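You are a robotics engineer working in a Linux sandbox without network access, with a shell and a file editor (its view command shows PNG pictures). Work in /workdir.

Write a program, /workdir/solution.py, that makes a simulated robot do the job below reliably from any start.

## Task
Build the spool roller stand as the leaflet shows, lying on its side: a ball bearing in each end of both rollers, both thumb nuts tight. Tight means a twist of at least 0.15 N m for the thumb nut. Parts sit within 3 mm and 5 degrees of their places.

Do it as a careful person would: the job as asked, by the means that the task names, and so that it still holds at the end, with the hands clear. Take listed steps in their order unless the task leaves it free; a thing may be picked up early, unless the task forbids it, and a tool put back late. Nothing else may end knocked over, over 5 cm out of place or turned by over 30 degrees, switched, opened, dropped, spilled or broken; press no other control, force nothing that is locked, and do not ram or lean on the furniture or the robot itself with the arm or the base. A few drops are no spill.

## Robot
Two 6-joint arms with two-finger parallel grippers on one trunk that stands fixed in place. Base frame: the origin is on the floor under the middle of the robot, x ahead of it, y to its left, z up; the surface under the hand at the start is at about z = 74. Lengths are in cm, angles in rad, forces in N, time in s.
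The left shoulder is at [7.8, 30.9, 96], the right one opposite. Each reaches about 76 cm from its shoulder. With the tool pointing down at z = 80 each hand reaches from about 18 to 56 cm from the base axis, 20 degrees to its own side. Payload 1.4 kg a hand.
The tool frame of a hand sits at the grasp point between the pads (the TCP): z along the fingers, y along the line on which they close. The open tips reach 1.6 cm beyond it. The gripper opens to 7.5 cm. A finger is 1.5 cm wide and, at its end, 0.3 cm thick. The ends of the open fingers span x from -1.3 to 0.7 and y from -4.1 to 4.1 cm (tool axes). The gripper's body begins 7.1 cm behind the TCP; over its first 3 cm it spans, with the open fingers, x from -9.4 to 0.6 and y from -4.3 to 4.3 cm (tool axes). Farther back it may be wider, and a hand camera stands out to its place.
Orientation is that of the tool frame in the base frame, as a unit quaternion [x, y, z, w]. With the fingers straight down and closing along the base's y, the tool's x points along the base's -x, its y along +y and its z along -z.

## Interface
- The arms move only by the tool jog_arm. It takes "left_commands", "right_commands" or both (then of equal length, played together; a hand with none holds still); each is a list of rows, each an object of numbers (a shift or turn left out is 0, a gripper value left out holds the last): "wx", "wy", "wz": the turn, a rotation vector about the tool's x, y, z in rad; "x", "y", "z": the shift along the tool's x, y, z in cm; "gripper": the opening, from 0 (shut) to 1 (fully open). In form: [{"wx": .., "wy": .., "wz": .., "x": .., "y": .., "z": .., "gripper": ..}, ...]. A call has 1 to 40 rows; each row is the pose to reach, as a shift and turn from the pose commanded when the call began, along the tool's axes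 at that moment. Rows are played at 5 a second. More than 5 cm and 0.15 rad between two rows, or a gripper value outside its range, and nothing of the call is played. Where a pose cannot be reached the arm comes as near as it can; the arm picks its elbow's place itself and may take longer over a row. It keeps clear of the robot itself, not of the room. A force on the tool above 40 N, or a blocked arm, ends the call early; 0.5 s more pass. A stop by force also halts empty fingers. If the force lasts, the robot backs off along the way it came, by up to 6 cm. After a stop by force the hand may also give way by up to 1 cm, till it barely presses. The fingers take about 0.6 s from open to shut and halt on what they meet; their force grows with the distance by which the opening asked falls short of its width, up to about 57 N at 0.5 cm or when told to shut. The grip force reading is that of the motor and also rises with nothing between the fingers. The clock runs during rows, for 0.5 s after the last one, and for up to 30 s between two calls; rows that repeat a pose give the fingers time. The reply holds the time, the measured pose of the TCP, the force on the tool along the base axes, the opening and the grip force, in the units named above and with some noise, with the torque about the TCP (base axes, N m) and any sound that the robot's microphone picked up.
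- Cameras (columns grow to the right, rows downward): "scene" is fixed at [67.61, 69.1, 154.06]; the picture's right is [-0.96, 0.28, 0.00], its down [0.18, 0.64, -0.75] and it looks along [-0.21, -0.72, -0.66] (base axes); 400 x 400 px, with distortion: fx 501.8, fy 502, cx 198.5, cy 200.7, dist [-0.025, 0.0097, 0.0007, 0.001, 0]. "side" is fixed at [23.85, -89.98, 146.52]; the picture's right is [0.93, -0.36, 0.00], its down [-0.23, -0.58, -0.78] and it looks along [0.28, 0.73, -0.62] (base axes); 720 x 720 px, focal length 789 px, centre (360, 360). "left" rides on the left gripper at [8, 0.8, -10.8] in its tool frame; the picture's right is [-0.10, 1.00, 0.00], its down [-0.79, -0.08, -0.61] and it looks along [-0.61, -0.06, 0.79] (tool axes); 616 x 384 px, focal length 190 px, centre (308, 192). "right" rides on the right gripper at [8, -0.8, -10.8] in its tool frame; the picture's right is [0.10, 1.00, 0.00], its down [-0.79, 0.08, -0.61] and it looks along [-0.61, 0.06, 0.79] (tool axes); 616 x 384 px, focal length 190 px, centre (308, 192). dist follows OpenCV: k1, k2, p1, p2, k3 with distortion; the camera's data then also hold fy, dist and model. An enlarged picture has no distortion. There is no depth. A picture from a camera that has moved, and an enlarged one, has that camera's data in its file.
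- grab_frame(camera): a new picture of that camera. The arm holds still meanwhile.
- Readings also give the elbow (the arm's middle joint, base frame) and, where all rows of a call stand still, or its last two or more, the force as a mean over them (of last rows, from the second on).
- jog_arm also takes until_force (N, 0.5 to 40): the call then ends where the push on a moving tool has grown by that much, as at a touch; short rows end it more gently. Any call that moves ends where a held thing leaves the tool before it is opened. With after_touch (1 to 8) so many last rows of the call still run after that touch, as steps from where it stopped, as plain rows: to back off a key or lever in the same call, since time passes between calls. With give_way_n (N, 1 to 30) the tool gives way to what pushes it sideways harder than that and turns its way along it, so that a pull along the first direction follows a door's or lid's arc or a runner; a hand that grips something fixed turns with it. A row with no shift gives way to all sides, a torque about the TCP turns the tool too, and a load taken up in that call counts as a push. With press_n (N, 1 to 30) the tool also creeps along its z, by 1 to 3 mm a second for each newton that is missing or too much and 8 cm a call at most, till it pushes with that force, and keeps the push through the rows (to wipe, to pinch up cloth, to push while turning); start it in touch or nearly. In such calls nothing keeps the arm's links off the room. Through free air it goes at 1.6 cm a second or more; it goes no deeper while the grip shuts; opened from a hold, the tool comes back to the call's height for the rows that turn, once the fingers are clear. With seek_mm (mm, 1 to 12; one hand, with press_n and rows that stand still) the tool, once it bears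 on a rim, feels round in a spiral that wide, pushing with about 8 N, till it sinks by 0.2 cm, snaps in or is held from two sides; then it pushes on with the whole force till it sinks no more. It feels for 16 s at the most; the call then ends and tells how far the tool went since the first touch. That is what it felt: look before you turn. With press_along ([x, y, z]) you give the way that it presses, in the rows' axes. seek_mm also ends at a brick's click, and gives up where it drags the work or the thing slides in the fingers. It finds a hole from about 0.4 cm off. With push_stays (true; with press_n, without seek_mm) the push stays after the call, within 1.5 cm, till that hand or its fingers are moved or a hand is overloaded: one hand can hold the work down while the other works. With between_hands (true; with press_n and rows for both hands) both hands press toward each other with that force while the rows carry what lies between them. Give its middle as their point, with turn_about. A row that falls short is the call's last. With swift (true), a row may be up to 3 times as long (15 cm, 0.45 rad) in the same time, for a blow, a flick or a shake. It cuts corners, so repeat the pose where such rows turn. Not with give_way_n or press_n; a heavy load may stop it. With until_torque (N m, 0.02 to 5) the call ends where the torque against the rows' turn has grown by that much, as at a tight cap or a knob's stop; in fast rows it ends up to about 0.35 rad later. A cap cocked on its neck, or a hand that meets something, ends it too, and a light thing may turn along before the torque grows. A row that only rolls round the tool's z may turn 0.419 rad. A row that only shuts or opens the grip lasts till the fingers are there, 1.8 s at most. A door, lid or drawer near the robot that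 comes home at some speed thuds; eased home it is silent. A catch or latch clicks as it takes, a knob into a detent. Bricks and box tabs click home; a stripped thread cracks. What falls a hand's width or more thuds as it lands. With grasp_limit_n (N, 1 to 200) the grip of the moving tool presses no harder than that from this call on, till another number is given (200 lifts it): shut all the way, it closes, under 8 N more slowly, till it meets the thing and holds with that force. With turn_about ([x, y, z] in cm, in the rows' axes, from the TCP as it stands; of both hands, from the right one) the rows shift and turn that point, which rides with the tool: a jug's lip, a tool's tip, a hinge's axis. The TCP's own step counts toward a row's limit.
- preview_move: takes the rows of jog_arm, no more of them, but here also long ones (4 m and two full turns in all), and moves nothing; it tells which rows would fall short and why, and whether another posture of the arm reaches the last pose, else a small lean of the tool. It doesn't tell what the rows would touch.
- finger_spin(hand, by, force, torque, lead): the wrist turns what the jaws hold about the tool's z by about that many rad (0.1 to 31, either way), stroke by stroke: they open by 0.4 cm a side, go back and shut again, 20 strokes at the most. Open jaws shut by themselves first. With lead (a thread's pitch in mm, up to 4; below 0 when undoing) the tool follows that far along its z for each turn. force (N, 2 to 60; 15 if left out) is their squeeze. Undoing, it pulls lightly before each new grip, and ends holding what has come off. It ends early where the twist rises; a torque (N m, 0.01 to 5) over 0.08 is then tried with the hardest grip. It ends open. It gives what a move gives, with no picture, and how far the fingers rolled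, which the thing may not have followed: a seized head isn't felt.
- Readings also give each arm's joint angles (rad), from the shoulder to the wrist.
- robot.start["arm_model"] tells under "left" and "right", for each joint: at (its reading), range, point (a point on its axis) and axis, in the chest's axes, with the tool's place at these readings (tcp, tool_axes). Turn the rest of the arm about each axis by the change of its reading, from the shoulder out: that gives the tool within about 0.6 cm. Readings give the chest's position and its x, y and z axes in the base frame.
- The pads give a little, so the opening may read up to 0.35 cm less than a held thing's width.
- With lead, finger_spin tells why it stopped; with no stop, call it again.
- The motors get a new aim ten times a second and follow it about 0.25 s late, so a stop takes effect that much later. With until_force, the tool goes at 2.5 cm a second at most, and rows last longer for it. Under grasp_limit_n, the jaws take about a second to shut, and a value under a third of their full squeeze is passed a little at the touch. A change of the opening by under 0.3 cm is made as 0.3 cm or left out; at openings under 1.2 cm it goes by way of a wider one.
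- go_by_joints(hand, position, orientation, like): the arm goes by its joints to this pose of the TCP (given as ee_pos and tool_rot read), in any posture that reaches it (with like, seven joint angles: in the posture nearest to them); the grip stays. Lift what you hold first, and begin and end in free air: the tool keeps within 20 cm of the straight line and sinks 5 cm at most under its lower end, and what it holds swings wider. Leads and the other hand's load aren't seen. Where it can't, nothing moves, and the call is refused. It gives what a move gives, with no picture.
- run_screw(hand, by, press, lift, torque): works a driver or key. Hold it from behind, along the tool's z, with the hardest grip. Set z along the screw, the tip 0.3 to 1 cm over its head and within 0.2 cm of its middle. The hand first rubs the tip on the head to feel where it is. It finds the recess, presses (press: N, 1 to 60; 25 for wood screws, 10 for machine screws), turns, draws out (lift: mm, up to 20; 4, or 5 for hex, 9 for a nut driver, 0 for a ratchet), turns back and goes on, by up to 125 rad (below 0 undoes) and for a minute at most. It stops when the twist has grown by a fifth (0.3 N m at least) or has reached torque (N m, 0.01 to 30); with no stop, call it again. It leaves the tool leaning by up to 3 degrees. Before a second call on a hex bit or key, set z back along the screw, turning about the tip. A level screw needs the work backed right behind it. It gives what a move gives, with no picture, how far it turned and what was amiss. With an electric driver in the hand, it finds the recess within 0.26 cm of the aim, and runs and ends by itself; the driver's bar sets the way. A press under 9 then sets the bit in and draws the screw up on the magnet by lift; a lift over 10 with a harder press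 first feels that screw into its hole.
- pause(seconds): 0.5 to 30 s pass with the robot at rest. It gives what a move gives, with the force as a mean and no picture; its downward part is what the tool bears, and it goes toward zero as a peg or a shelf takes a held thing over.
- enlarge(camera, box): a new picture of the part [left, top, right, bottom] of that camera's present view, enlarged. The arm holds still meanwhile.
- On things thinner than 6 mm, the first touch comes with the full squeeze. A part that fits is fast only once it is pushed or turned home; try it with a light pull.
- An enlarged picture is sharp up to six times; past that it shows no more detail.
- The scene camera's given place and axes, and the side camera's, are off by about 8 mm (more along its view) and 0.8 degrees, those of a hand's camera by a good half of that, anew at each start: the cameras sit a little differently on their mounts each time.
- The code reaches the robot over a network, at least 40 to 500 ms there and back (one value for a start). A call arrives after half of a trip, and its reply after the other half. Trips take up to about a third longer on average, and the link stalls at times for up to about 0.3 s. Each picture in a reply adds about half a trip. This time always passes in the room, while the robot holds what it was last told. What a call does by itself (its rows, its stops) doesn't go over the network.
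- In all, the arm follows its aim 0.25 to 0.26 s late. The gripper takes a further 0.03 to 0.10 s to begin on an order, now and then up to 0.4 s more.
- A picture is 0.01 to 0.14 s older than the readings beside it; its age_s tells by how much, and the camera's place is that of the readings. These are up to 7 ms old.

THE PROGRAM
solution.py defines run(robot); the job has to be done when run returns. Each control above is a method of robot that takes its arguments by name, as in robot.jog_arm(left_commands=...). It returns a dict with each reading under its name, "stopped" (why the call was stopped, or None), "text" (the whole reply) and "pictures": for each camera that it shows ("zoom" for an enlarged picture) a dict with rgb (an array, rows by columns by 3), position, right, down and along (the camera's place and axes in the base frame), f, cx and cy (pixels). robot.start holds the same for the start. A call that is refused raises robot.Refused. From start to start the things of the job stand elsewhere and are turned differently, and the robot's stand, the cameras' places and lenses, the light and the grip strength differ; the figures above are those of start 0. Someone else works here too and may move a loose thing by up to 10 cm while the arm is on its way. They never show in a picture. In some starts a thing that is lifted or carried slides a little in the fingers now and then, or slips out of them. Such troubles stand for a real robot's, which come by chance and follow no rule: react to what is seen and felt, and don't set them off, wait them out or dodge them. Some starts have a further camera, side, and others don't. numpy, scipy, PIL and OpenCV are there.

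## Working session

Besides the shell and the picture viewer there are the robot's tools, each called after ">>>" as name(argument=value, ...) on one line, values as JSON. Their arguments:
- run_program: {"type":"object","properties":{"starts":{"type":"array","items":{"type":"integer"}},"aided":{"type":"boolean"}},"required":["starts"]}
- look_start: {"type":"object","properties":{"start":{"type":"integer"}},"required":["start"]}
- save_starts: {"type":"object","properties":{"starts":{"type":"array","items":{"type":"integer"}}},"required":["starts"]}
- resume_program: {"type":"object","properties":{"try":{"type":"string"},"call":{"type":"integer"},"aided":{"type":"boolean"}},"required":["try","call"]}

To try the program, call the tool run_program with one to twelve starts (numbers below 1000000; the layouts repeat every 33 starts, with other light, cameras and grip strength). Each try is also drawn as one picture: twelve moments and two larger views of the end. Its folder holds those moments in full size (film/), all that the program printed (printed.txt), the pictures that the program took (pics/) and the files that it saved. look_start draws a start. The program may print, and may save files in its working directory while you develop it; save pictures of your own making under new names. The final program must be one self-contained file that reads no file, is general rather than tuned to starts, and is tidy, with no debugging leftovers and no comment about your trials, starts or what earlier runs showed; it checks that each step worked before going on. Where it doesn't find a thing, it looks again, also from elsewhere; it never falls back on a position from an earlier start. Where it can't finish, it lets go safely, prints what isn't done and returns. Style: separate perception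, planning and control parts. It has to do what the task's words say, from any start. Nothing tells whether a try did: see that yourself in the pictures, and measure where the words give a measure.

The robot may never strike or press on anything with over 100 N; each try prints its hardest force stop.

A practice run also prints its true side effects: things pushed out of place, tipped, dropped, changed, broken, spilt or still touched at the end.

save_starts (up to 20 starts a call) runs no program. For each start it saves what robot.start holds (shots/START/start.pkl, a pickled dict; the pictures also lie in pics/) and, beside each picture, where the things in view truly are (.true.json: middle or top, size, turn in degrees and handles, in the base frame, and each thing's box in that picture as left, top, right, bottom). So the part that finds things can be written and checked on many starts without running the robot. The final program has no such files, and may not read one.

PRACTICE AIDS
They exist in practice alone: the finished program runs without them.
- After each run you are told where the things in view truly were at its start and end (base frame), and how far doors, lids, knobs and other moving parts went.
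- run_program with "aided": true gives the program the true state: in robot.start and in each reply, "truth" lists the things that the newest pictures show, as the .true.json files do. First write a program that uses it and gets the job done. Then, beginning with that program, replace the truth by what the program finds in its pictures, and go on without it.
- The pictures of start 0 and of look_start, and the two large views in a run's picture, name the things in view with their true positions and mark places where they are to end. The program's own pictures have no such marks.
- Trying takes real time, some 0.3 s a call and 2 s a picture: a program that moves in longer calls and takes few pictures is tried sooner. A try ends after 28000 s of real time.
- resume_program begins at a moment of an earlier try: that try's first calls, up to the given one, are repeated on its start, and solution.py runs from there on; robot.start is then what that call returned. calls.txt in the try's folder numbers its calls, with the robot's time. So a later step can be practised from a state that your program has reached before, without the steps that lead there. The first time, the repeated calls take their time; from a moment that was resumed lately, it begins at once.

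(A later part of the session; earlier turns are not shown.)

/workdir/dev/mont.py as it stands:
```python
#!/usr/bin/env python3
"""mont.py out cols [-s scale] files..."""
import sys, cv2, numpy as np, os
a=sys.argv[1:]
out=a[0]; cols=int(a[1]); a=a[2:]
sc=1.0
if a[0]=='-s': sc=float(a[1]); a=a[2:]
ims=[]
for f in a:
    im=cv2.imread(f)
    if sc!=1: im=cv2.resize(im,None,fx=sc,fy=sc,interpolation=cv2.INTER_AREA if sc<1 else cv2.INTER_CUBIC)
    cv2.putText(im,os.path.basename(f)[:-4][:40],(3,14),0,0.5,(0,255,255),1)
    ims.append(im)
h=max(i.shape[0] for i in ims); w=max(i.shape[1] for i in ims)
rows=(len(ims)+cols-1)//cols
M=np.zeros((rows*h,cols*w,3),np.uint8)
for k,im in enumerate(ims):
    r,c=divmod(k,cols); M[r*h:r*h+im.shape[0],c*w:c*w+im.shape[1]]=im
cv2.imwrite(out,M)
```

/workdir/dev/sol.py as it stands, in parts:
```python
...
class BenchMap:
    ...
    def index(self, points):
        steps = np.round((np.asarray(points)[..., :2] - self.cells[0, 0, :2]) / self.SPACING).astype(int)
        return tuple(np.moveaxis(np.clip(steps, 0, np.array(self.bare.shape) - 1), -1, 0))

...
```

```bash
cd /workdir
for s in 371 372 375 376 377 379 380 381 382 383 384 385; do echo "== $s"; grep -E "DROP|LANDED|RESULT|checkpoint [0-9]+b" runs/042_start$s/log.txt | python3 -c "
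import sys,re
for l in sys.stdin:
    l=l.strip()
    if l.startswith('DROP'): m=re.match(r'DROP (.*) (early|late|hover) at row (\S+) \[(.*)\]',l); print('  ',m[1][-7:],m[2][0],[round(float(v)) for v in m[4].split()],end=' ')
    elif l.startswith('LANDED'): print(re.sub(r'stand.*','',l[l.index('['):]).replace(' ',''),end=' ')
    elif l.startswith('=='): print('@'+l.split()[4],end=' ')
    else: print(re.sub(r'fitting a |fastening a |setting out the ','',l[7:])[:70])
"; done
```

```text
== 371
ok 0 finding the parts 36 calls
   e plate h [40, -5, 85] ok 1 axle plate 20 calls
   bearing e [40, -4, 88] [([36.3,4.0,74.3],0,-84,[74.0,74.7])] @77 ok 2 bearing 74 calls
   bearing l [42, 5, 88] [([60.2,-11.2,74.3],0,-168,[74.0,74.7])] @151 ok 3 bearing 123 calls
   s brace l [41, 1, 84] [([36.4,1.4,75.1],97,-101,[73.9,76.3])] @274 ok 4 cross brace 386 calls
   roller e [38, 1, 95] [([41.3,-0.4,75.8],90,-36,[73.1,78.5])] @659 ok 5 roller 60 calls
   roller e [40, 1, 91] [([34.2,3.8,76.1],87,-41,[73.2,78.9])] @720 FAILED 6 roller a bearing is nowhere to be seen
   bearing l [45, -8, 88] [([51.3,-6.6,74.3],0,-127,[74.0,74.7]),([36.3,4.1,74.3],0,-87,[74.0,74.7])] @1658 ok 7 bearing 69 calls
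   e plate l [39, 0, 88] [([41.8,0.5,74.4],0,-101,[74.0,74.8])] @1727 FAILED 9 side plate no hand can take the side plate
== 372
ok 0 finding the parts 37 calls
   e plate l [34, -8, 96] [([35.1,-2.2,79.0],0,74,[74.0,84.1])] @58 ok 1 axle plate 24 calls
   bearing e [29, 15, 88] [([27.4,23.3,75.1],180,33,[74.8,75.5])] @84 FAILED 2 bearing a bearing is nowhere to be seen
   bearing l [36, 2, 88] [([27.4,23.3,75.1],180,33,[74.8,75.5]),([30.9,4.7,74.3],180,-119,[74.0,74.7])] @1042 ok 3 bearing 79 calls
   s brace e [33, -26, 95] [([30.8,-35.8,76.4],94,98,[73.9,78.8])] @1120 ok 4 cross brace 99 calls
   roller e [43, 2, 94] [([48.2,9.4,77.7],0,-58,[74.0,81.4])] @1219 ok 5 roller 58 calls
   roller l [37, 3, 94] [([37.8,3.5,85.9],26,-106,[81.4,90.3])] @1276 FAILED 6 roller a roller is nowhere to be seen
   bearing l [35, -7, 89] [([26.9,0.5,74.3],0,-87,[74.0,74.7]),([27.5,23.2,75.1],180,32,[74.8,75.5]),([45.1,38.4,75.3],1,-51,[75.0,75.7])] @2399 ok 7 bearing 101 calls
   e plate e [38, -6, 88] [([41.3,-15.2,75.6],0,-105,[75.2,76.0])] @2500 ok 9 side plate 58 calls
   umb nut e [37, -34, 88] [([53.0,-5.8,74.7],0,-44,[74.0,75.4]),([35.9,-38.8,74.7],0,-75,[74.0,75.4])] @2557 ok 10 thumb nut 97 calls
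FAILED 11 thumb nut no hand can take the thumb nut
== 375
ok 0 finding the parts 36 calls
   e plate l [38, -5, 95] [([38.2,-0.5,79.0],0,-93,[74.0,84.1])] @58 ok 1 axle plate 25 calls
   bearing h [38, -5, 86] [([39.0,-2.1,75.1],0,162,[74.8,75.5])] @85 ok 2 bearing 85 calls
   bearing l [39, 5, 89] [([39.1,6.4,75.1],0,-162,[74.8,75.5])] @166 FAILED 3 bearing a bearing is nowhere to be seen
   s brace e [35, 1, 95] [([40.8,-3.7,74.4],90,-13,[74.0,74.8])] @899 FAILED 4 cross brace no hand can take the cross brace
   roller e [48, 21, 94] [([50.9,30.4,77.7],0,4,[74.0,81.4])] @1046 ok 5 roller 289 calls
   roller e [44, 5, 95] [([50.1,12.9,75.9],90,142,[73.4,78.4])] @1335 ok 6 roller 544 calls
   bearing l [44, -5, 88] [([45.4,-2.1,75.1],180,-6,[74.8,75.5]),([45.6,8.1,74.9],34,-161,[73.8,76.0])] @1880 FAILED 7 bearing a finger has come down on something beside the axle p
FAILED 8 bearing a finger has come down on something beside the axle p
   e plate l [36, 0, 88] [([37.0,-1.9,74.4],180,-81,[74.0,74.8])] @2250 FAILED 9 side plate a finger has come down on something beside the axl
== 376
ok 0 finding the parts 37 calls
   e plate e [39, -5, 95] [([32.8,-5.4,75.5],103,43,[71.9,79.1])] @58 FAILED 1 axle plate the stand is nowhere to be seen
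== 377
ok 0 finding the parts 37 calls
   e plate e [37, -4, 96] [([29.7,-17.1,79.0],0,-93,[74.0,84.1])] @60 ok 1 axle plate 60 calls
   bearing e [35, 15, 88] [] @119 FAILED 2 bearing a bearing is nowhere to be seen
   bearing e [38, 17, 89] [([35.9,24.3,74.7],157,8,[73.9,75.6]),([33.1,20.4,75.1],180,44,[74.8,75.5])] @1063 ok 3 bearing 65 calls
   s brace e [45, -19, 97] [([42.7,-32.5,76.1],90,-61,[74.0,78.2])] @1129 ok 4 cross brace 120 calls
   roller l [44, 2, 94] [([43.6,2.6,78.5],0,-18,[74.8,82.2])] @1250 ok 5 roller 29 calls
   roller h [42, 12, 93] [([41.1,12.6,78.7],0,156,[75.0,82.4])] @1280 ok 6 roller 30 calls
   bearing e [44, 12, 90] [([36.2,24.4,74.7],156,6,[73.9,75.6]),([39.5,22.1,74.3],0,-103,[74.0,74.7])] @1307 ok 7 bearing 73 calls
   bearing e [41, 17, 89] [([37.1,28.1,74.3],0,-101,[74.0,74.7]),([36.3,24.4,74.7],156,7,[73.9,75.6])] @1380 ok 8 bearing 83 calls
   e plate e [42, -4, 88] [([46.1,-12.3,75.0],5,-87,[74.0,76.1])] @1464 ok 9 side plate 176 calls
   umb nut e [42, -18, 88] [([56.4,-6.7,74.7],0,-7,[74.0,75.4])] @1639 ok 10 thumb nut 70 calls
   umb nut l [42, 38, 89] [([41.5,38.9,74.7],0,-107,[74.0,75.4])] @1709 ok 11 thumb nut 63 calls
== 379
ok 0 finding the parts 42 calls
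   e plate e [42, -7, 96] [([50.4,-5.6,75.5],103,-116,[71.9,79.1])] @63 empt(step); print('  RESULT ok',k,name,rob.n-n0,'calls')
FAILED 1 axle plate 'AxlePlate' object has no attribute 'has'
== 380
ok 0 finding the parts 36 calls
   e plate l [38, 5, 96] [([39.7,0.0,79.0],0,91,[74.0,84.1])] @58 ok 1 axle plate 25 calls
   bearing e [38, -2, 89] [([38.3,21.0,74.3],180,62,[74.0,74.7])] @81 ok 2 bearing 78 calls
   bearing e [38, 15, 88] [([39.4,18.4,74.3],180,51,[74.0,74.7])] @159 ok 3 bearing 54 calls
   s brace h [38, 0, 83] ok 4 cross brace 41 calls
   roller l [45, 8, 96] [([47.8,20.5,77.7],0,22,[74.0,81.4])] @255 ok 5 roller 58 calls
   roller e [42, 23, 95] [([43.9,26.5,77.7],0,-4,[74.0,81.4])] @312 ok 6 roller 57 calls
   bearing e [36, 24, 89] [([37.9,27.4,75.1],90,-103,[73.7,76.5])] @369 ok 7 bearing 67 calls
   bearing l [40, 20, 89] [([41.2,14.7,74.3],180,-141,[74.0,74.7])] @437 ok 8 bearing 54 calls
   e plate e [42, -7, 88] [([50.2,-12.9,75.6],0,-84,[75.2,76.0])] @491 ok 9 side plate 62 calls
   umb nut l [42, -38, 89] [([38.9,-14.0,74.7],0,2,[74.0,75.4]),([44.7,-37.8,74.7],0,140,[74.0,75.4])] @552 ok 10 thumb nut 61 calls
   umb nut h [37, 4, 88] [([39.5,5.3,84.7],0,36,[84.0,85.4])] @626 ok 11 thumb nut 53 calls
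== 381
ok 0 finding the parts 44 calls
   e plate e [45, -5, 96] [([53.2,-5.3,79.0],0,167,[74.0,84.1])] @65 ok 1 axle plate 43 calls
   bearing l [38, -6, 88] [([45.3,3.9,75.1],0,-103,[74.8,75.5])] @108 FAILED 2 bearing a bearing is nowhere to be seen
   bearing e [44, 7, 88] [([45.3,3.9,75.1],0,-103,[74.8,75.5]),([48.2,12.2,75.6],25,-98,[74.7,76.4])] @1063 ok 3 bearing 143 calls
   s brace e [51, -21, 95] [([53.4,-21.4,74.4],90,21,[74.0,74.8])] @1207 ok 4 cross brace 117 calls
   roller h [33, -12, 93] [([33.6,-10.4,78.5],0,87,[74.8,82.2])] @1326 ok 5 roller 30 calls
ok 6 roller 101 calls
   bearing e [42, -4, 88] [([45.4,3.8,75.1],0,-103,[74.8,75.5]),([50.1,1.2,75.1],180,-173,[74.8,75.5])] @1455 ok 7 bearing 57 calls
   bearing e [46, 9, 88] [([48.4,10.4,75.1],180,85,[74.8,75.5]),([50.1,1.4,75.1],180,-174,[74.8,75.5])] @1515 ok 8 bearing 87 calls
   e plate h [33, -6, 87] [([33.6,-5.0,82.9],0,-90,[82.5,83.3])] @1602 ok 9 side plate 30 calls
   umb nut e [36, -23, 88] [([35.1,-17.5,74.7],0,94,[74.0,75.4])] @1628 ok 10 thumb nut 61 calls
   umb nut e [42, -13, 88] [([41.4,-12.8,74.7],0,-85,[74.0,75.4])] @1705 ok 11 thumb nut 81 calls
== 382
ok 0 finding the parts 38 calls
   e plate h [36, -7, 85] ok 1 axle plate 20 calls
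   bearing e [41, -1, 88] [([47.3,2.2,74.9],142,173,[73.7,76.1])] @80 ok 2 bearing 73 calls
   bearing e [35, 4, 88] [([45.7,7.2,75.1],180,164,[74.8,75.5])] @152 ok 3 bearing 79 calls
   s brace h [35, -2, 83] ok 4 cross brace 40 calls
   roller l [36, -7, 94] [([45.3,-1.8,75.9],90,58,[73.2,78.6])] @271 ok 5 roller 75 calls
   roller e [50, -6, 92] [([53.4,-16.6,75.9],90,100,[73.5,78.3])] @346 ok 6 roller 105 calls
   bearing l [36, -7, 88] [([37.9,-6.7,83.4],53,-78,[82.0,84.8])] @452 FAILED 7 bearing a bearing is nowhere to be seen
FAILED 8 bearing no hand can take the bearing
   e plate e [49, -21, 88] [([53.5,-25.9,75.6],0,-100,[75.2,76.0])] @1494 ok 9 side plate 654 calls
   umb nut e [43, -25, 88] [([41.5,-16.7,74.7],0,103,[74.0,75.4])] @2148 ok 10 thumb nut 63 calls
   umb nut e [45, -10, 89] [([41.9,-17.4,74.7],0,104,[74.0,75.4])] @2212 ok 11 thumb nut 75 calls
== 383
ok 0 finding the parts 44 calls
   e plate e [39, 0, 95] [([49.3,5.8,75.5],102,-37,[72.0,79.1])] @66 empt(step); print('  RESULT ok',k,name,rob.n-n0,'calls')
FAILED 1 axle plate 'AxlePlate' object has no attribute 'has'
== 384
ok 0 finding the parts 42 calls
   e plate e [51, 15, 95] [([58.1,12.8,79.0],0,-46,[74.0,84.1])] @64 ok 1 axle plate 44 calls
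   bearing e [52, 33, 88] [([47.9,49.1,75.9],0,-60,[75.6,76.3]),([51.5,36.5,74.9],144,4,[73.8,76.0]),([55.8,35.7,75.9],0,-60,[75.6,76.3])] @106 ok 2 bearing 77 calls
   bearing l [46, 8, 88] [([48.0,49.1,75.9],0,-59,[75.6,76.3]),([50.7,12.6,74.3],0,-90,[74.0,74.7]),([51.6,36.5,74.8],150,6,[73.8,75.8]),([44.0,-4.0,75.3],0,-92,[74.9,75.6])] @183 ok 3 bearing 89 calls
   s brace l [45, 3, 85] [([44.8,2.3,79.0],24,-114,[74.2,83.8])] @273 ok 4 cross brace 177 calls
   roller e [41, 12, 95] [([42.6,12.9,77.7],0,-141,[74.0,81.4]),([37.9,54.4,77.7],0,162,[74.0,81.4])] @452 ok 5 roller 58 calls
   roller h [46, 8, 93] [([44.0,-4.1,78.7],0,-145,[75.0,82.4]),([47.4,5.7,78.7],0,72,[75.0,82.4])] @511 ok 6 roller 31 calls
   bearing e [47, 8, 88] [([47.4,5.7,75.3],0,-91,[74.9,75.6]),([50.1,10.7,74.3],0,-86,[74.0,74.7]),([51.6,36.4,74.8],150,6,[73.8,75.8])] @538 ok 7 bearing 55 calls
   bearing l [50, 26, 89] [([47.4,5.7,75.3],0,-91,[74.9,75.6]),([44.0,-4.1,82.1],0,-18,[81.7,82.4]),([50.7,26.9,74.3],180,-51,[74.0,74.7])] @593 ok 8 bearing 70 calls
   e plate l [52, -1, 88] [([52.5,-3.1,75.8],0,-109,[75.4,76.2])] @665 ok 9 side plate 142 calls
   umb nut e [48, -32, 89] [([52.8,-3.5,74.7],0,-64,[74.0,75.4]),([66.0,-20.9,74.7],180,5,[74.0,75.4])] @805 ok 10 thumb nut 69 calls
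   e plate h [37, 4, 97] [([36.9,0.2,79.0],0,-79,[74.0,84.1])] @888 FAILED 11 thumb nut a axle plate is nowhere to be seen
== 385
ok 0 finding the parts 41 calls
   e plate e [52, 3, 97] [([62.6,-4.0,79.0],0,139,[74.0,84.1])] @63 ok 1 axle plate 45 calls
   bearing e [42, 15, 89] [] @105 FAILED 2 bearing a bearing is nowhere to be seen
   bearing e [40, 18, 88] [([66.3,27.2,74.3],180,-71,[74.0,74.7]),([46.4,26.6,74.8],153,-104,[73.8,75.8])] @1051 ok 3 bearing 75 calls
   s brace e [46, -22, 94] [([54.1,-23.7,74.4],90,-74,[74.0,74.8])] @1127 ok 4 cross brace 84 calls
   roller e [37, 0, 94] [([45.1,0.4,75.9],90,92,[73.3,78.5])] @1226 ok 5 roller 95 calls
   roller e [48, 1, 89] [([49.9,-23.6,76.1],93,83,[73.9,78.3])] @1305 ok 6 roller 79 calls
   bearing e [43, 8, 88] [([66.3,27.2,74.3],180,-71,[74.0,74.7]),([54.6,13.8,74.3],0,1,[74.0,74.7])] @1386 ok 7 bearing 57 calls
   bearing l [37, 10, 87] [([66.3,27.2,74.3],180,-71,[74.0,74.7]),([37.8,14.1,74.3],180,-116,[74.0,74.7])] @1441 ok 8 bearing 135 calls
   e plate h [37, 4, 87] [([38.7,5.2,82.9],0,-89,[82.5,83.3])] @1580 ok 9 side plate 30 calls
   umb nut l [43, -39, 89] [([44.7,-38.1,74.7],0,-76,[74.0,75.4])] @1607 ok 10 thumb nut 66 calls
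   umb nut e [44, 0, 88] [([41.8,-15.7,74.7],0,-25,[74.0,75.4])] @1672 ok 11 thumb nut 63 calls
```

```bash
cd /workdir && W=150 dev/lg 42 372 2 2 f | grep -v "NEW\|LAG" | sed -n 8,60p; ls runs/042_start372/f | grep -E "landed|odd" | head -20 | tr '\n' ' '
```

```text
   fit 99 [67] bearing 80/ 80 at [25.6 19.39 75.61] d [0.11 -0.12 0.01] [-0.38 -0.01 -0.02] sd [0.28 0.29 0.24]
   fit 100 [70] bearing 80/ 80 at [25.59 19.47 75.61] d [-0. -0.02 0.] [-0.03 0.25 0.01] sd [0.18 0.2 0.2]
   pick miss [0.23 1.39 0.93 0.22 -0.08 0.13] F[-0.6, -1.9, 0.9] w3.81
   fit 101 [73] bearing 63/ 64 at [25.69 19.72 78.16] d [-0.05 0.1 0.41] [0.28 -0.29 -0.] sd [0.16 0.27 0.3]
   in hand [-0.49 0.89 5.08 0.21 -0.33 0.2] F[0.5, 0.5, -1.9] w2.04
  DROP bearing early at row 4/29 [29.24 14.71 88.49]
  TROUBLE [75] Trouble the bearing has left the fingers < check_load send send follow arrive travel
  RECOVER [75] False
  LANDED bearing [([27.4, 23.3, 75.1], 180, 33, [74.8, 75.5])] stand [35.02 -2.74]
   fit 103 [87] axle plate 212/225 at [35. -2.79 74.1] d [-0.06 0.01 0.09] [-0.17 0.07 -0.09] sd [0.44 0.43 0.17]
  stand at [87] [34.95 -2.74 74.01] 75
  search [87] bearing [29.4 15.19 87.3]
   truth: [([26.6, 30.7, 75.9], 0), ([27.4, 23.3, 75.1], 180), ([26.2, 25.5, 75.9], 0), ([25.4, 15.2, 75.9], 0)]
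   fit 104 [90] roller 171/185 at [39.68 12.54 73.91] d [0.02 -0.02 -0.1] [0.02 -0.16 0.05] sd [0.29 0.28 0.26]
   fit 105 [90] roller 144/149 at [48.54 11.04 73.88] d [-0.09 -0.01 -0.12] [0.09 -0.07 0.15] sd [0.16 0.09 0.18]
   fit 106 [90] bearing 56/ 80 at [25.79 25. 75.79] d [-0.27 0.07 0.19] [0.07 -0.24 -0.31] sd [0.08 0.12 0.34]
   fit 107 [90] bearing 60/ 66 at [26.19 30.08 75.6] d [-0.11 0.03 0.] [0.02 -0.39 -0.05] sd [0.09 0.12 0.34]
   fit 108 [90] bearing 39/ 80 at [25.31 14.35 75.69] d [-0.03 0. 0.09] [0.12 -0.02 0.01] sd [0.06 0.1 0.33]
   fit 109 [91] bearing 80/ 80 at [25.29 14.44 75.46] d [-0.04 0.09 -0.14] [0.07 0.06 0.] sd [0.54 0.54 0.35]
   fit 110 [93] roller 172/183 at [39.93 12.53 73.92] d [-0.2 0.01 -0.1] [0.12 0.09 0.1] sd [0.28 0.25 0.23]
   fit 111 [93] bearing 51/ 80 at [25.78 24.76 75.87] d [-0.05 -0.12 0.27] [0.07 -0.15 -0.04] sd [0.11 0.17 0.34]
   fit 112 [93] bearing 63/ 80 at [26.15 29.92 75.79] d [0.06 -0.09 0.19] [0.23 0.09 0.01] sd [0.17 0.17 0.34]
   fit 113 [93] bearing 58/ 80 at [25.14 14.48 76.03] d [-0.14 0.04 0.43] [0. -0.11 -0.01] sd [0.2 0.18 0.33]
   fit 114 [95] roller 141/168 at [39.67 12.45 73.91] d [0.07 0.05 -0.11] [0.04 -0.19 -0.02] sd [0.28 0.3 0.25]
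   fit 115 [95] roller 164/188 at [48.57 11. 73.91] d [-0.09 0.02 -0.1] [0.03 0.03 0.1] sd [0.12 0.11 0.18]
   fit 116 [95] bearing 63/ 80 at [25.98 25.02 75.8] d [-0.15 0.19 0.2] [-0.08 -0.03 -0.37] sd [0.08 0.09 0.34]
   fit 117 [95] bearing 57/ 80 at [25.3 14.68 75.97] d [0.07 0.16 0.38] [-0.27 0.2 -0.01] sd [0.08 0.16 0.33]
  ODD 118 bearing [27.27 22.57 75.1] ('BEARING', array([27.11, 22.63, 75.03]), 0) 6s
   truth: [([26.6, 30.7, 75.9], 0), ([27.4, 23.3, 75.1], 180), ([26.2, 25.5, 75.9], 0), ([25.4, 15.2, 75.9], 0)]
  ODD 119 bearing [39.75 -11.92 75.1] None 2s
   truth: [([26.6, 30.7, 75.9], 0), ([27.4, 23.3, 75.1], 180), ([26.2, 25.5, 75.9], 0), ([25.4, 15.2, 75.9], 0)]
  ODD 120 bearing [38. -18.25 75.1] None 3s
   truth: [([26.6, 30.7, 75.9], 0), ([27.4, 23.3, 75.1], 180), ([26.2, 25.5, 75.9], 0), ([25.4, 15.2, 75.9], 0)]
   fit 121 [126] roller 129/145 at [39.76 12.48 74.08] d [-0.01 0.02 0.05] [0.23 -0.16 0.07] sd [0.29 0.24 0.22]
   fit 122 [126] roller 154/180 at [48.53 11.03 73.94] d [-0.04 -0.03 -0.06] [0.06 0. 0.09] sd [0.09 0.07 0.19]
   fit 123 [126] bearing 80/ 80 at [25.99 24.99 75.64] d [-0.13 0.15 0.05] [0.11 0.02 -0.37] sd [0.2 0.09 0.35]
   fit 124 [126] bearing 74/ 80 at [26.25 30.03 75.61] d [0. 0. 0.01] [0.12 0.24 -0.] sd [0.25 0.06 0.34]
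   fit 125 [130] roller 152/181 at [39.98 12.35 73.96] d [-0.2 0.18 -0.06] [0.23 0.25 0.05] sd [0.29 0.25 0.22]
   fit 126 [130] roller 167/186 at [48.53 10.98 73.92] d [-0.02 0.02 -0.08] [0. -0. 0.05] sd [0.08 0.12 0.18]
   fit 127 [132] roller 117/124 at [39.7 12.48 74.04] d [0.06 0. 0.02] [0.02 -0.1 -0.] sd [0.24 0.25 0.23]
   fit 128 [132] roller 154/173 at [48.48 11. 74.03] d [0.03 0.01 0.03] [0.04 -0.02 -0.04] sd [0.08 0.07 0.2]
   fit 129 [132] bearing 78/ 78 at [25.2 14.61 75.47] d [-0.06 0.1 -0.13] [-0.21 -0.11 -0.18] sd [0.15 0.09 0.35]
   fit 130 [134] roller 170/184 at [39.83 12.47 73.87] d [-0.07 0.03 -0.15] [0.03 -0.02 0.02] sd [0.27 0.24 0.24]
   fit 131 [134] roller 150/160 at [48.61 10.99 73.84] d [-0.1 0.01 -0.16] [0.06 -0.04 0.05] sd [0.16 0.07 0.18]
   fit 132 [134] bearing 48/ 80 at [25.89 24.86 75.79] d [-0.06 -0.03 0.19] [0.02 -0.13 -0.09] sd [0.08 0.14 0.35]
   fit 133 [134] bearing 56/ 80 at [26.24 30.06 75.67] d [-0.02 -0.01 0.07] [0.1 -0.07 -0.02] sd [0.13 0.14 0.35]
   fit 134 [134] bearing 57/ 80 at [25.2 14.57 76.05] d [-0.06 0.03 0.45] [-0.05 -0.02 0.01] sd [0.08 0.06 0.35]
   fit 135 [141] roller 165/191 at [39.75 12.77 73.78] d [-0.03 -0.28 -0.24] [-0.08 -0.11 -0.02] sd [0.35 0.31 0.29]
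   fit 136 [141] roller 174/192 at [48.57 11.22 73.87] d [-0.05 -0.21 -0.12] [-0.04 -0.02 0.04] sd [0.07 0.22 0.17]
   fit 137 [141] bearing 48/ 80 at [66.45 3.57 73.42] d [1.67 1.02 -1.38] [0.05 -0.28 -0.18] sd [1.14 1.05 0.69]
   fit 138 [142] bearing 31/ 80 at [66.8 4.12 73.49] d [1.02 0.93 -1.31] [-0.53 0.03 -0.16] sd [1.14 1.05 0.69]
   fit 139 [144] bearing 33/ 80 at [26.02 24.9 75.93] d [-0.01 0.09 0.33] [0.22 0.27 0.01] sd [0.52 0.33 0.41]
   fit 140 [145] bearing 80/ 80 at [25.84 25.38 75.38] d [-0.51 0.2 -0.21] [-0.28 -0.24 -0.] sd [0.75 0.66 0.46]
088_landed.jpg 102_landed.jpg 1492_landed.jpg 1541_landed.jpg 1566_landed.jpg 436_landed.jpg 471_landed.jpg 516_landed.jpg 543_landed.jpg odd1008.pkl odd1009.pkl odd1010.pkl odd1011.pkl odd1012.pkl odd1013.pkl odd1014.pkl odd1015.pkl odd1016.pkl odd1062.pkl odd1063.pkl 
```

```bash
cd /workdir && f(){ ls runs/042_start$1/f/*landed.jpg | sed -n "$2p"; }; python3 dev/mont.py view/a.png 4 $(f 372 2) $(f 375 3) $(f 381 2) $(f 377 2) $(f 385 2) $(f 382 5) $(f 372 6) $(f 376 1); python3 -c "
import cv2; im=cv2.imread('view/a.png'); print(im.shape)"
```

```text
(800, 1600, 3)
```

View /workdir/view/a.png

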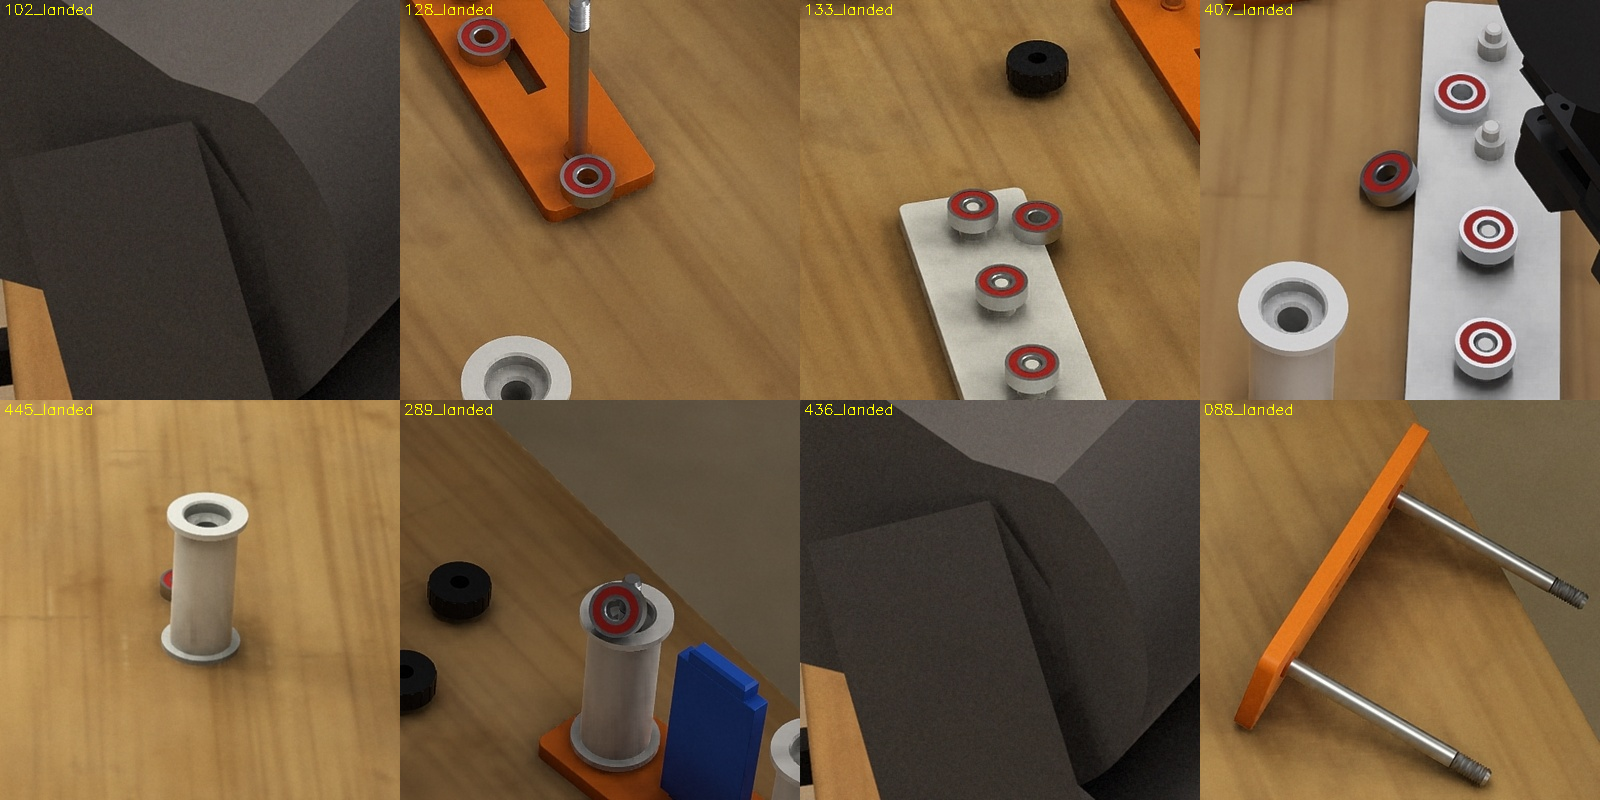

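```bash
cd /workdir && q(){ echo "=== $1 step $2"; W=150 dev/lg 42 $1 $2 $2 | grep -E "TROUBLE|ODD|found|forget|pick [A-Z-]|DROP|STOPPED|set down|TAMP" | sed 's/attempt run run//; s/array//' | head -$3; }; q 375 3 14; q 377 2 12; q 385 2 12; q 381 2 6; q 382 7 10; q 382 8 12
```

```text
=== 375 step 3
  pick BEARING-> [146] bearing left at [31.17 31.08 75.6] tilt 15 course 39 cost 0.1
  DROP bearing late at row 17/29 [38.85 4.68 88.58]
  TROUBLE [158] Trouble the bearing has left the fingers < check_load send send follow arrive travel
  found bearing [39.06 6.29 74.92]
  pick BEARING-> [187] bearing left at [29.52 26.13 75.6] tilt 10 course -42 cost 0.0
  TAMP 0.49682756849340703 0.15
  TAMP 0.5290533225786532 0.45
  TAMP 0.527892386346187 0.75
  TROUBLE [253] Trouble the bearing stands proud of its seat < fit  <module> _run_code _run_module_as_main
  pick -> [260] axle plate left at [39.86 -2.19 74.01] tilt 10 course -30 cost 0.0
  set down [(([33., 6.]), 82)]
  TAMP 0.5339922196616328 0.15
  forget [284] bearing [40.3 -4. 74.8]
  TROUBLE [284] Missing a part is not where it was < come_down reach_for tamp fit attempt
=== 377 step 2
  pick BEARING-> [97] bearing right at [32.35 17.01 75.6] tilt 20 course 65 cost 0.2
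  DROP bearing early at row 3/26 [34.8 14.71 88.28]
  TROUBLE [111] Trouble the bearing has left the fingers < check_load send send follow arrive travel
  ODD 117 bearing [33.85 19.91 75.1] ('BEARING', ([33.62, 20.02, 75.2]), 1) 6s
  ODD 118 bearing [67.56 3.5 75.1] None 3s
  ODD 119 bearing [46.1 -19.18 75.1] None 3s
  ODD 147 bearing [43.67 9.83 75.1] None 3s
  ODD 148 bearing [41.38 3.12 75.1] None 4s
  ODD 149 bearing [34.35 30. 75.1] None 3s
  ODD 150 bearing [71.08 4.72 75.1] None 3s
  ODD 151 bearing [62.09 -12.43 75.1] None 4s
  ODD 152 bearing [52.5 -19.88 75.1] None 2s
=== 385 step 2
  pick BEARING-> [86] bearing left at [40.06 30.68 75.6] tilt 20 course 5 cost 0.2
  DROP bearing early at row 8/30 [42.15 14.91 88.58]
  TROUBLE [98] Trouble the bearing has left the fingers < check_load send send follow arrive travel
  ODD 123 bearing [45.38 14.62 75.1] None 2s
  ODD 124 bearing [39.84 5.28 75.1] None 2s
  ODD 125 bearing [42.75 27. 75.1] None 2s
  ODD 156 bearing [39.58 9.29 75.1] None 3s
  ODD 157 bearing [44.25 23.25 75.1] None 3s
  ODD 158 bearing [36.85 3.52 75.1] None 3s
  ODD 159 bearing [41.8 30.55 75.1] None 3s
  ODD 160 bearing [59.17 -17.17 75.1] None 3s
  ODD 161 bearing [78.42 -0.65 75.1] None 4s
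=== 381 step 2
  pick BEARING-> [87] bearing left at [49.12 17.6 75.6] tilt 20 course -16 cost 0.2
  DROP bearing late at row 12/31 [38.26 -5.98 88.3]
  TROUBLE [100] Trouble the bearing has left the fingers < check_load send send follow arrive travel
  ODD 152 bearing [45.74 2.15 75.1] ('BEARING', ([44.95, 2.53, 75.27]), 0) 8s
  ODD 153 bearing [49.38 2. 75.1] None 5s
  ODD 154 bearing [49.56 8.38 75.1] None 3s
=== 382 step 7
  pick BEARING-> [430] bearing left at [39.74 19.73 75.61] tilt 15 course -10 cost 0.1
  DROP bearing late at row 17/28 [35.78 -7.09 88.07]
  TROUBLE [444] Trouble the bearing has left the fingers < check_load send send follow arrive travel
  ODD 303 bearing [33.88 -6.25 75.1] None 2s
  ODD 304 bearing [37.62 -5.62 75.1] None 2s
  ODD 305 bearing [34.95 -9.15 75.1] None 2s
  ODD 326 bearing [40.5 -6.5 75.1] None 3s
  ODD 327 bearing [41.42 -10.88 75.1] None 3s
  ODD 328 bearing [32.5 -13. 75.1] None 3s
  ODD 329 bearing [33.28 0.36 75.1] None 2s
=== 382 step 8
  TROUBLE [1430] Trouble no hand can take the bearing < relay fetch place fit 
  TROUBLE [1436] Trouble no hand can take the bearing < relay fetch place fit 
  TROUBLE [1443] Trouble no hand can take the bearing < relay fetch place fit 
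  TROUBLE [1450] Trouble no hand can take the bearing < relay fetch place fit 
  TROUBLE [1457] Trouble no hand can take the bearing < relay fetch place fit 
  TROUBLE [1464] Trouble no hand can take the bearing < relay fetch place fit 
  TROUBLE [1471] Trouble no hand can take the bearing < relay fetch place fit 
```

```bash
cd /workdir && q(){ echo "=== $1 step $2"; W=140 dev/lg 42 $1 $2 $2 | grep -E "TROUBLE|ODD|found|forget|pick [A-Z-]|DROP|STOPPED|set down|TAMP" | sed 's/attempt run run//; s/array//' | head -$3; }; q 371 4 24; q 371 5 8;  q 371 6 24; q 375 4 8; q 372 11 6; q 384 9 14; q 384 10 8; q 384 11 10
```

```text
=== 371 step 4
  pick BRACE-> [253] cross brace right at [44.05 -42.04 74.5] tilt 15 course 19 cost 0.0
  DROP cross brace late at row 35/41 [40.76 0.64 84.37]
  TROUBLE [266] Trouble the cross brace has left the fingers < check_load send send follow arrive travel
  forget [299] bearing [36.24 3.86 73.99]
  ODD 196 cross brace [36.41 1.23 75.1] ('LYING_BRACE', ([36.31, 1.27, 75.28]), 11) 34s
  ODD 209 bearing [33.61 4.22 75.1] None 3s
  ODD 210 bearing [40.94 5. 75.1] None 2s
  ODD 211 bearing [34.95 -14.6 75.1] None 2s
  ODD 233 bearing [35.44 -1.29 75.1] None 3s
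  ODD 234 bearing [41.25 0.62 75.1] None 2s
  ODD 235 bearing [40.85 -5.5 75.1] None 2s
  ODD 236 bearing [47.55 10.8 75.1] None 3s
  ODD 237 bearing [41. -16.25 75.1] None 2s
  ODD 238 bearing [33.94 -21.75 75.1] None 2s
  ODD 239 bearing [39.5 -23.25 75.1] None 2s
  ODD 240 bearing [58.83 -12. 75.1] None 3s
  ODD 241 bearing [64.83 1.08 75.1] None 3s
  TROUBLE [453] Trouble a bearing is nowhere to be seen < search restock set_out recover attempt
  ODD 253 bearing [34.85 -15.03 75.1] None 2s
  ODD 254 bearing [33.81 -22.38 75.1] None 2s
  ODD 255 bearing [40. -23.5 75.1] None 2s
  ODD 279 bearing [36.24 4.13 75.1] ('BEARING', ([36.26, 3.77, 73.92]), 4) 5s
  found bearing [36.27 3.81 74.]
  TROUBLE [529] Trouble no hand can take the cross brace < relay fetch place fit 
=== 371 step 5
  pick ROLLER-> [639] roller right at [24.68 4.9 74.08] tilt 15 course 54 cost 0.0
  DROP roller early at row 8/28 [37.91 0.91 94.98]
  TROUBLE [651] Trouble the roller has left the fingers < check_load send send follow arrive travel
  found roller [41.26 -0.58 74.]
  pick ROLLER-> [666] roller left at [45.21 27.37 74.] tilt 30 course -5 cost 0.5
=== 371 step 6
  pick LYING_ROLLER->ROLLER [699] roller left at [41.26 -0.58 74.] tilt 35 course 54 cost 0.0
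  set down [(([44., 16.]), 0)]
  DROP roller early at row 7/39 [40.06 1.11 90.79]
  TROUBLE [712] Trouble the roller has left the fingers < check_load send send follow arrive travel
  forget [740] bearing [36.23 3.87 73.99]
  found roller [33.83 3.62 74.]
  ODD 402 bearing [36.67 3.33 75.1] None 2s
  ODD 403 bearing [48.18 5. 75.1] None 2s
  ODD 404 bearing [45.44 -4.25 75.1] None 2s
  ODD 427 bearing [46.25 0.58 75.1] None 2s
  ODD 428 bearing [44.93 -7.86 75.1] None 2s
  ODD 429 bearing [35. -14.5 75.1] None 3s
  ODD 430 bearing [33.93 -21.32 75.1] None 3s
  ODD 431 bearing [39.62 -23.12 75.1] None 2s
  ODD 432 bearing [59.86 -10.07 75.1] None 6s
  ODD 433 bearing [63.29 16.32 75.1] None 4s
  ODD 434 bearing [65.94 -3.25 75.1] None 4s
  ODD 435 bearing [66.5 9.45 75.1] None 5s
  TROUBLE [886] Trouble a bearing is nowhere to be seen < search restock set_out recover attempt
  ODD 445 bearing [48.17 5.17 75.1] None 2s
  ODD 446 bearing [44.68 -4.86 75.1] None 2s
  ODD 447 bearing [35. -15.12 75.1] None 3s
  ODD 469 bearing [36.04 2.95 75.1] None 2s
  ODD 470 bearing [51.07 3.82 75.1] None 4s
=== 375 step 4
  pick BRACE-> [879] cross brace right at [31.97 -21.09 74.49] tilt 15 course -1 cost 0.0
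  DROP cross brace early at row 11/34 [35.23 1.41 95.24]
  TROUBLE [891] Trouble the cross brace has left the fingers < check_load send send follow arrive travel
  found cross brace [40.68 -4.01 74.]
  pick LYING_BRACE->BRACE [916] cross brace left at [40.68 -4.01 74.] tilt 40 course -103 cost 0.0
  set down [(([51., 5.]), 120)]
  pick BRACE-> [935] cross brace left at [51.12 5.06 74.] tilt 25 course 30 cost 0.2
   [947] jog_arm STOPPED: stopped in row 5 (left hand): the held thing left the tool; the commanded pose is now the measured one
=== 372 step 11
  TROUBLE [2634] Trouble no hand can take the thumb nut < relay fetch fetch fasten 
  TROUBLE [2641] Trouble no hand can take the thumb nut < relay fetch fetch fasten 
  TROUBLE [2648] Trouble no hand can take the thumb nut < relay fetch fetch fasten 
  TROUBLE [2655] Trouble no hand can take the thumb nut < relay fetch fetch fasten 
  TROUBLE [2662] Trouble no hand can take the thumb nut < relay fetch fetch fasten 
  TROUBLE [2669] Trouble no hand can take the thumb nut < relay fetch fetch fasten 
=== 384 step 9
  pick SIDE_PLATE-> [643] side plate right at [67.07 -9.5 75.17] tilt 40 course 65 cost 7.9
  DROP side plate late at row 18/26 [51.66 -1.14 87.95]
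  TROUBLE [657] Trouble the side plate has left the fingers < check_load send send follow arrive travel
  forget [672] thumb nut [52.46 -1.15 74.]
  found side plate [51.94 -0.7 75.2]
  ODD 361 thumb nut [48.96 0.21 75.1] None 3s
  ODD 362 thumb nut [64.17 -7.27 75.1] None 8s
  ODD 363 thumb nut [31.33 20.42 75.1] None 6s
  ODD 372 thumb nut [46.5 -1.75 75.1] None 5s
  ODD 373 thumb nut [44.5 3.12 75.1] ('FLIPPED_NUT', ([45.02, 2.37, 75.08]), 60) 6s
  pick SIDE_PLATE-> [752] side plate right at [51.94 -0.64 75.21] tilt 30 course 80 cost 2.3
=== 384 step 10
  pick NUT-> [785] thumb nut right at [52.74 -25.57 74.] tilt 30 course 6 cost 0.7
  DROP thumb nut early at row 6/25 [47.89 -32.5 88.7]
  TROUBLE [797] Trouble the thumb nut has left the fingers < check_load send send follow arrive travel
  found thumb nut [52.15 -1.37 74.]
  pick NUT-> [812] thumb nut right at [52.15 -1.37 74.] tilt 40 course 94 cost 0.8
=== 384 step 11
  TROUBLE [854] Trouble no hand can take the thumb nut < relay fetch fetch fasten 
  pick -> [862] axle plate right at [45.15 2.93 74.01] tilt 15 course 74 cost 0.1
  TROUBLE [874] Slipped the axle plate does not show in the fingers < locate_load pick settle_stand set_out recover
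  set down [(([37., 4.]), 90)]
  DROP axle plate hover at row 28/32 [37.15 4.02 96.82]
  TROUBLE [880] Trouble the axle plate has left the fingers < check_load send send follow arrive travel
  forget [895] thumb nut [44.43 2.15 74.58]
  ODD 430 axle plate [36.97 4.71 75.1] None 15s
  ODD 431 axle plate [44.67 -6.3 75.1] None 15s
  ODD 432 axle plate [39.79 -11.4 75.1] None 16s
```

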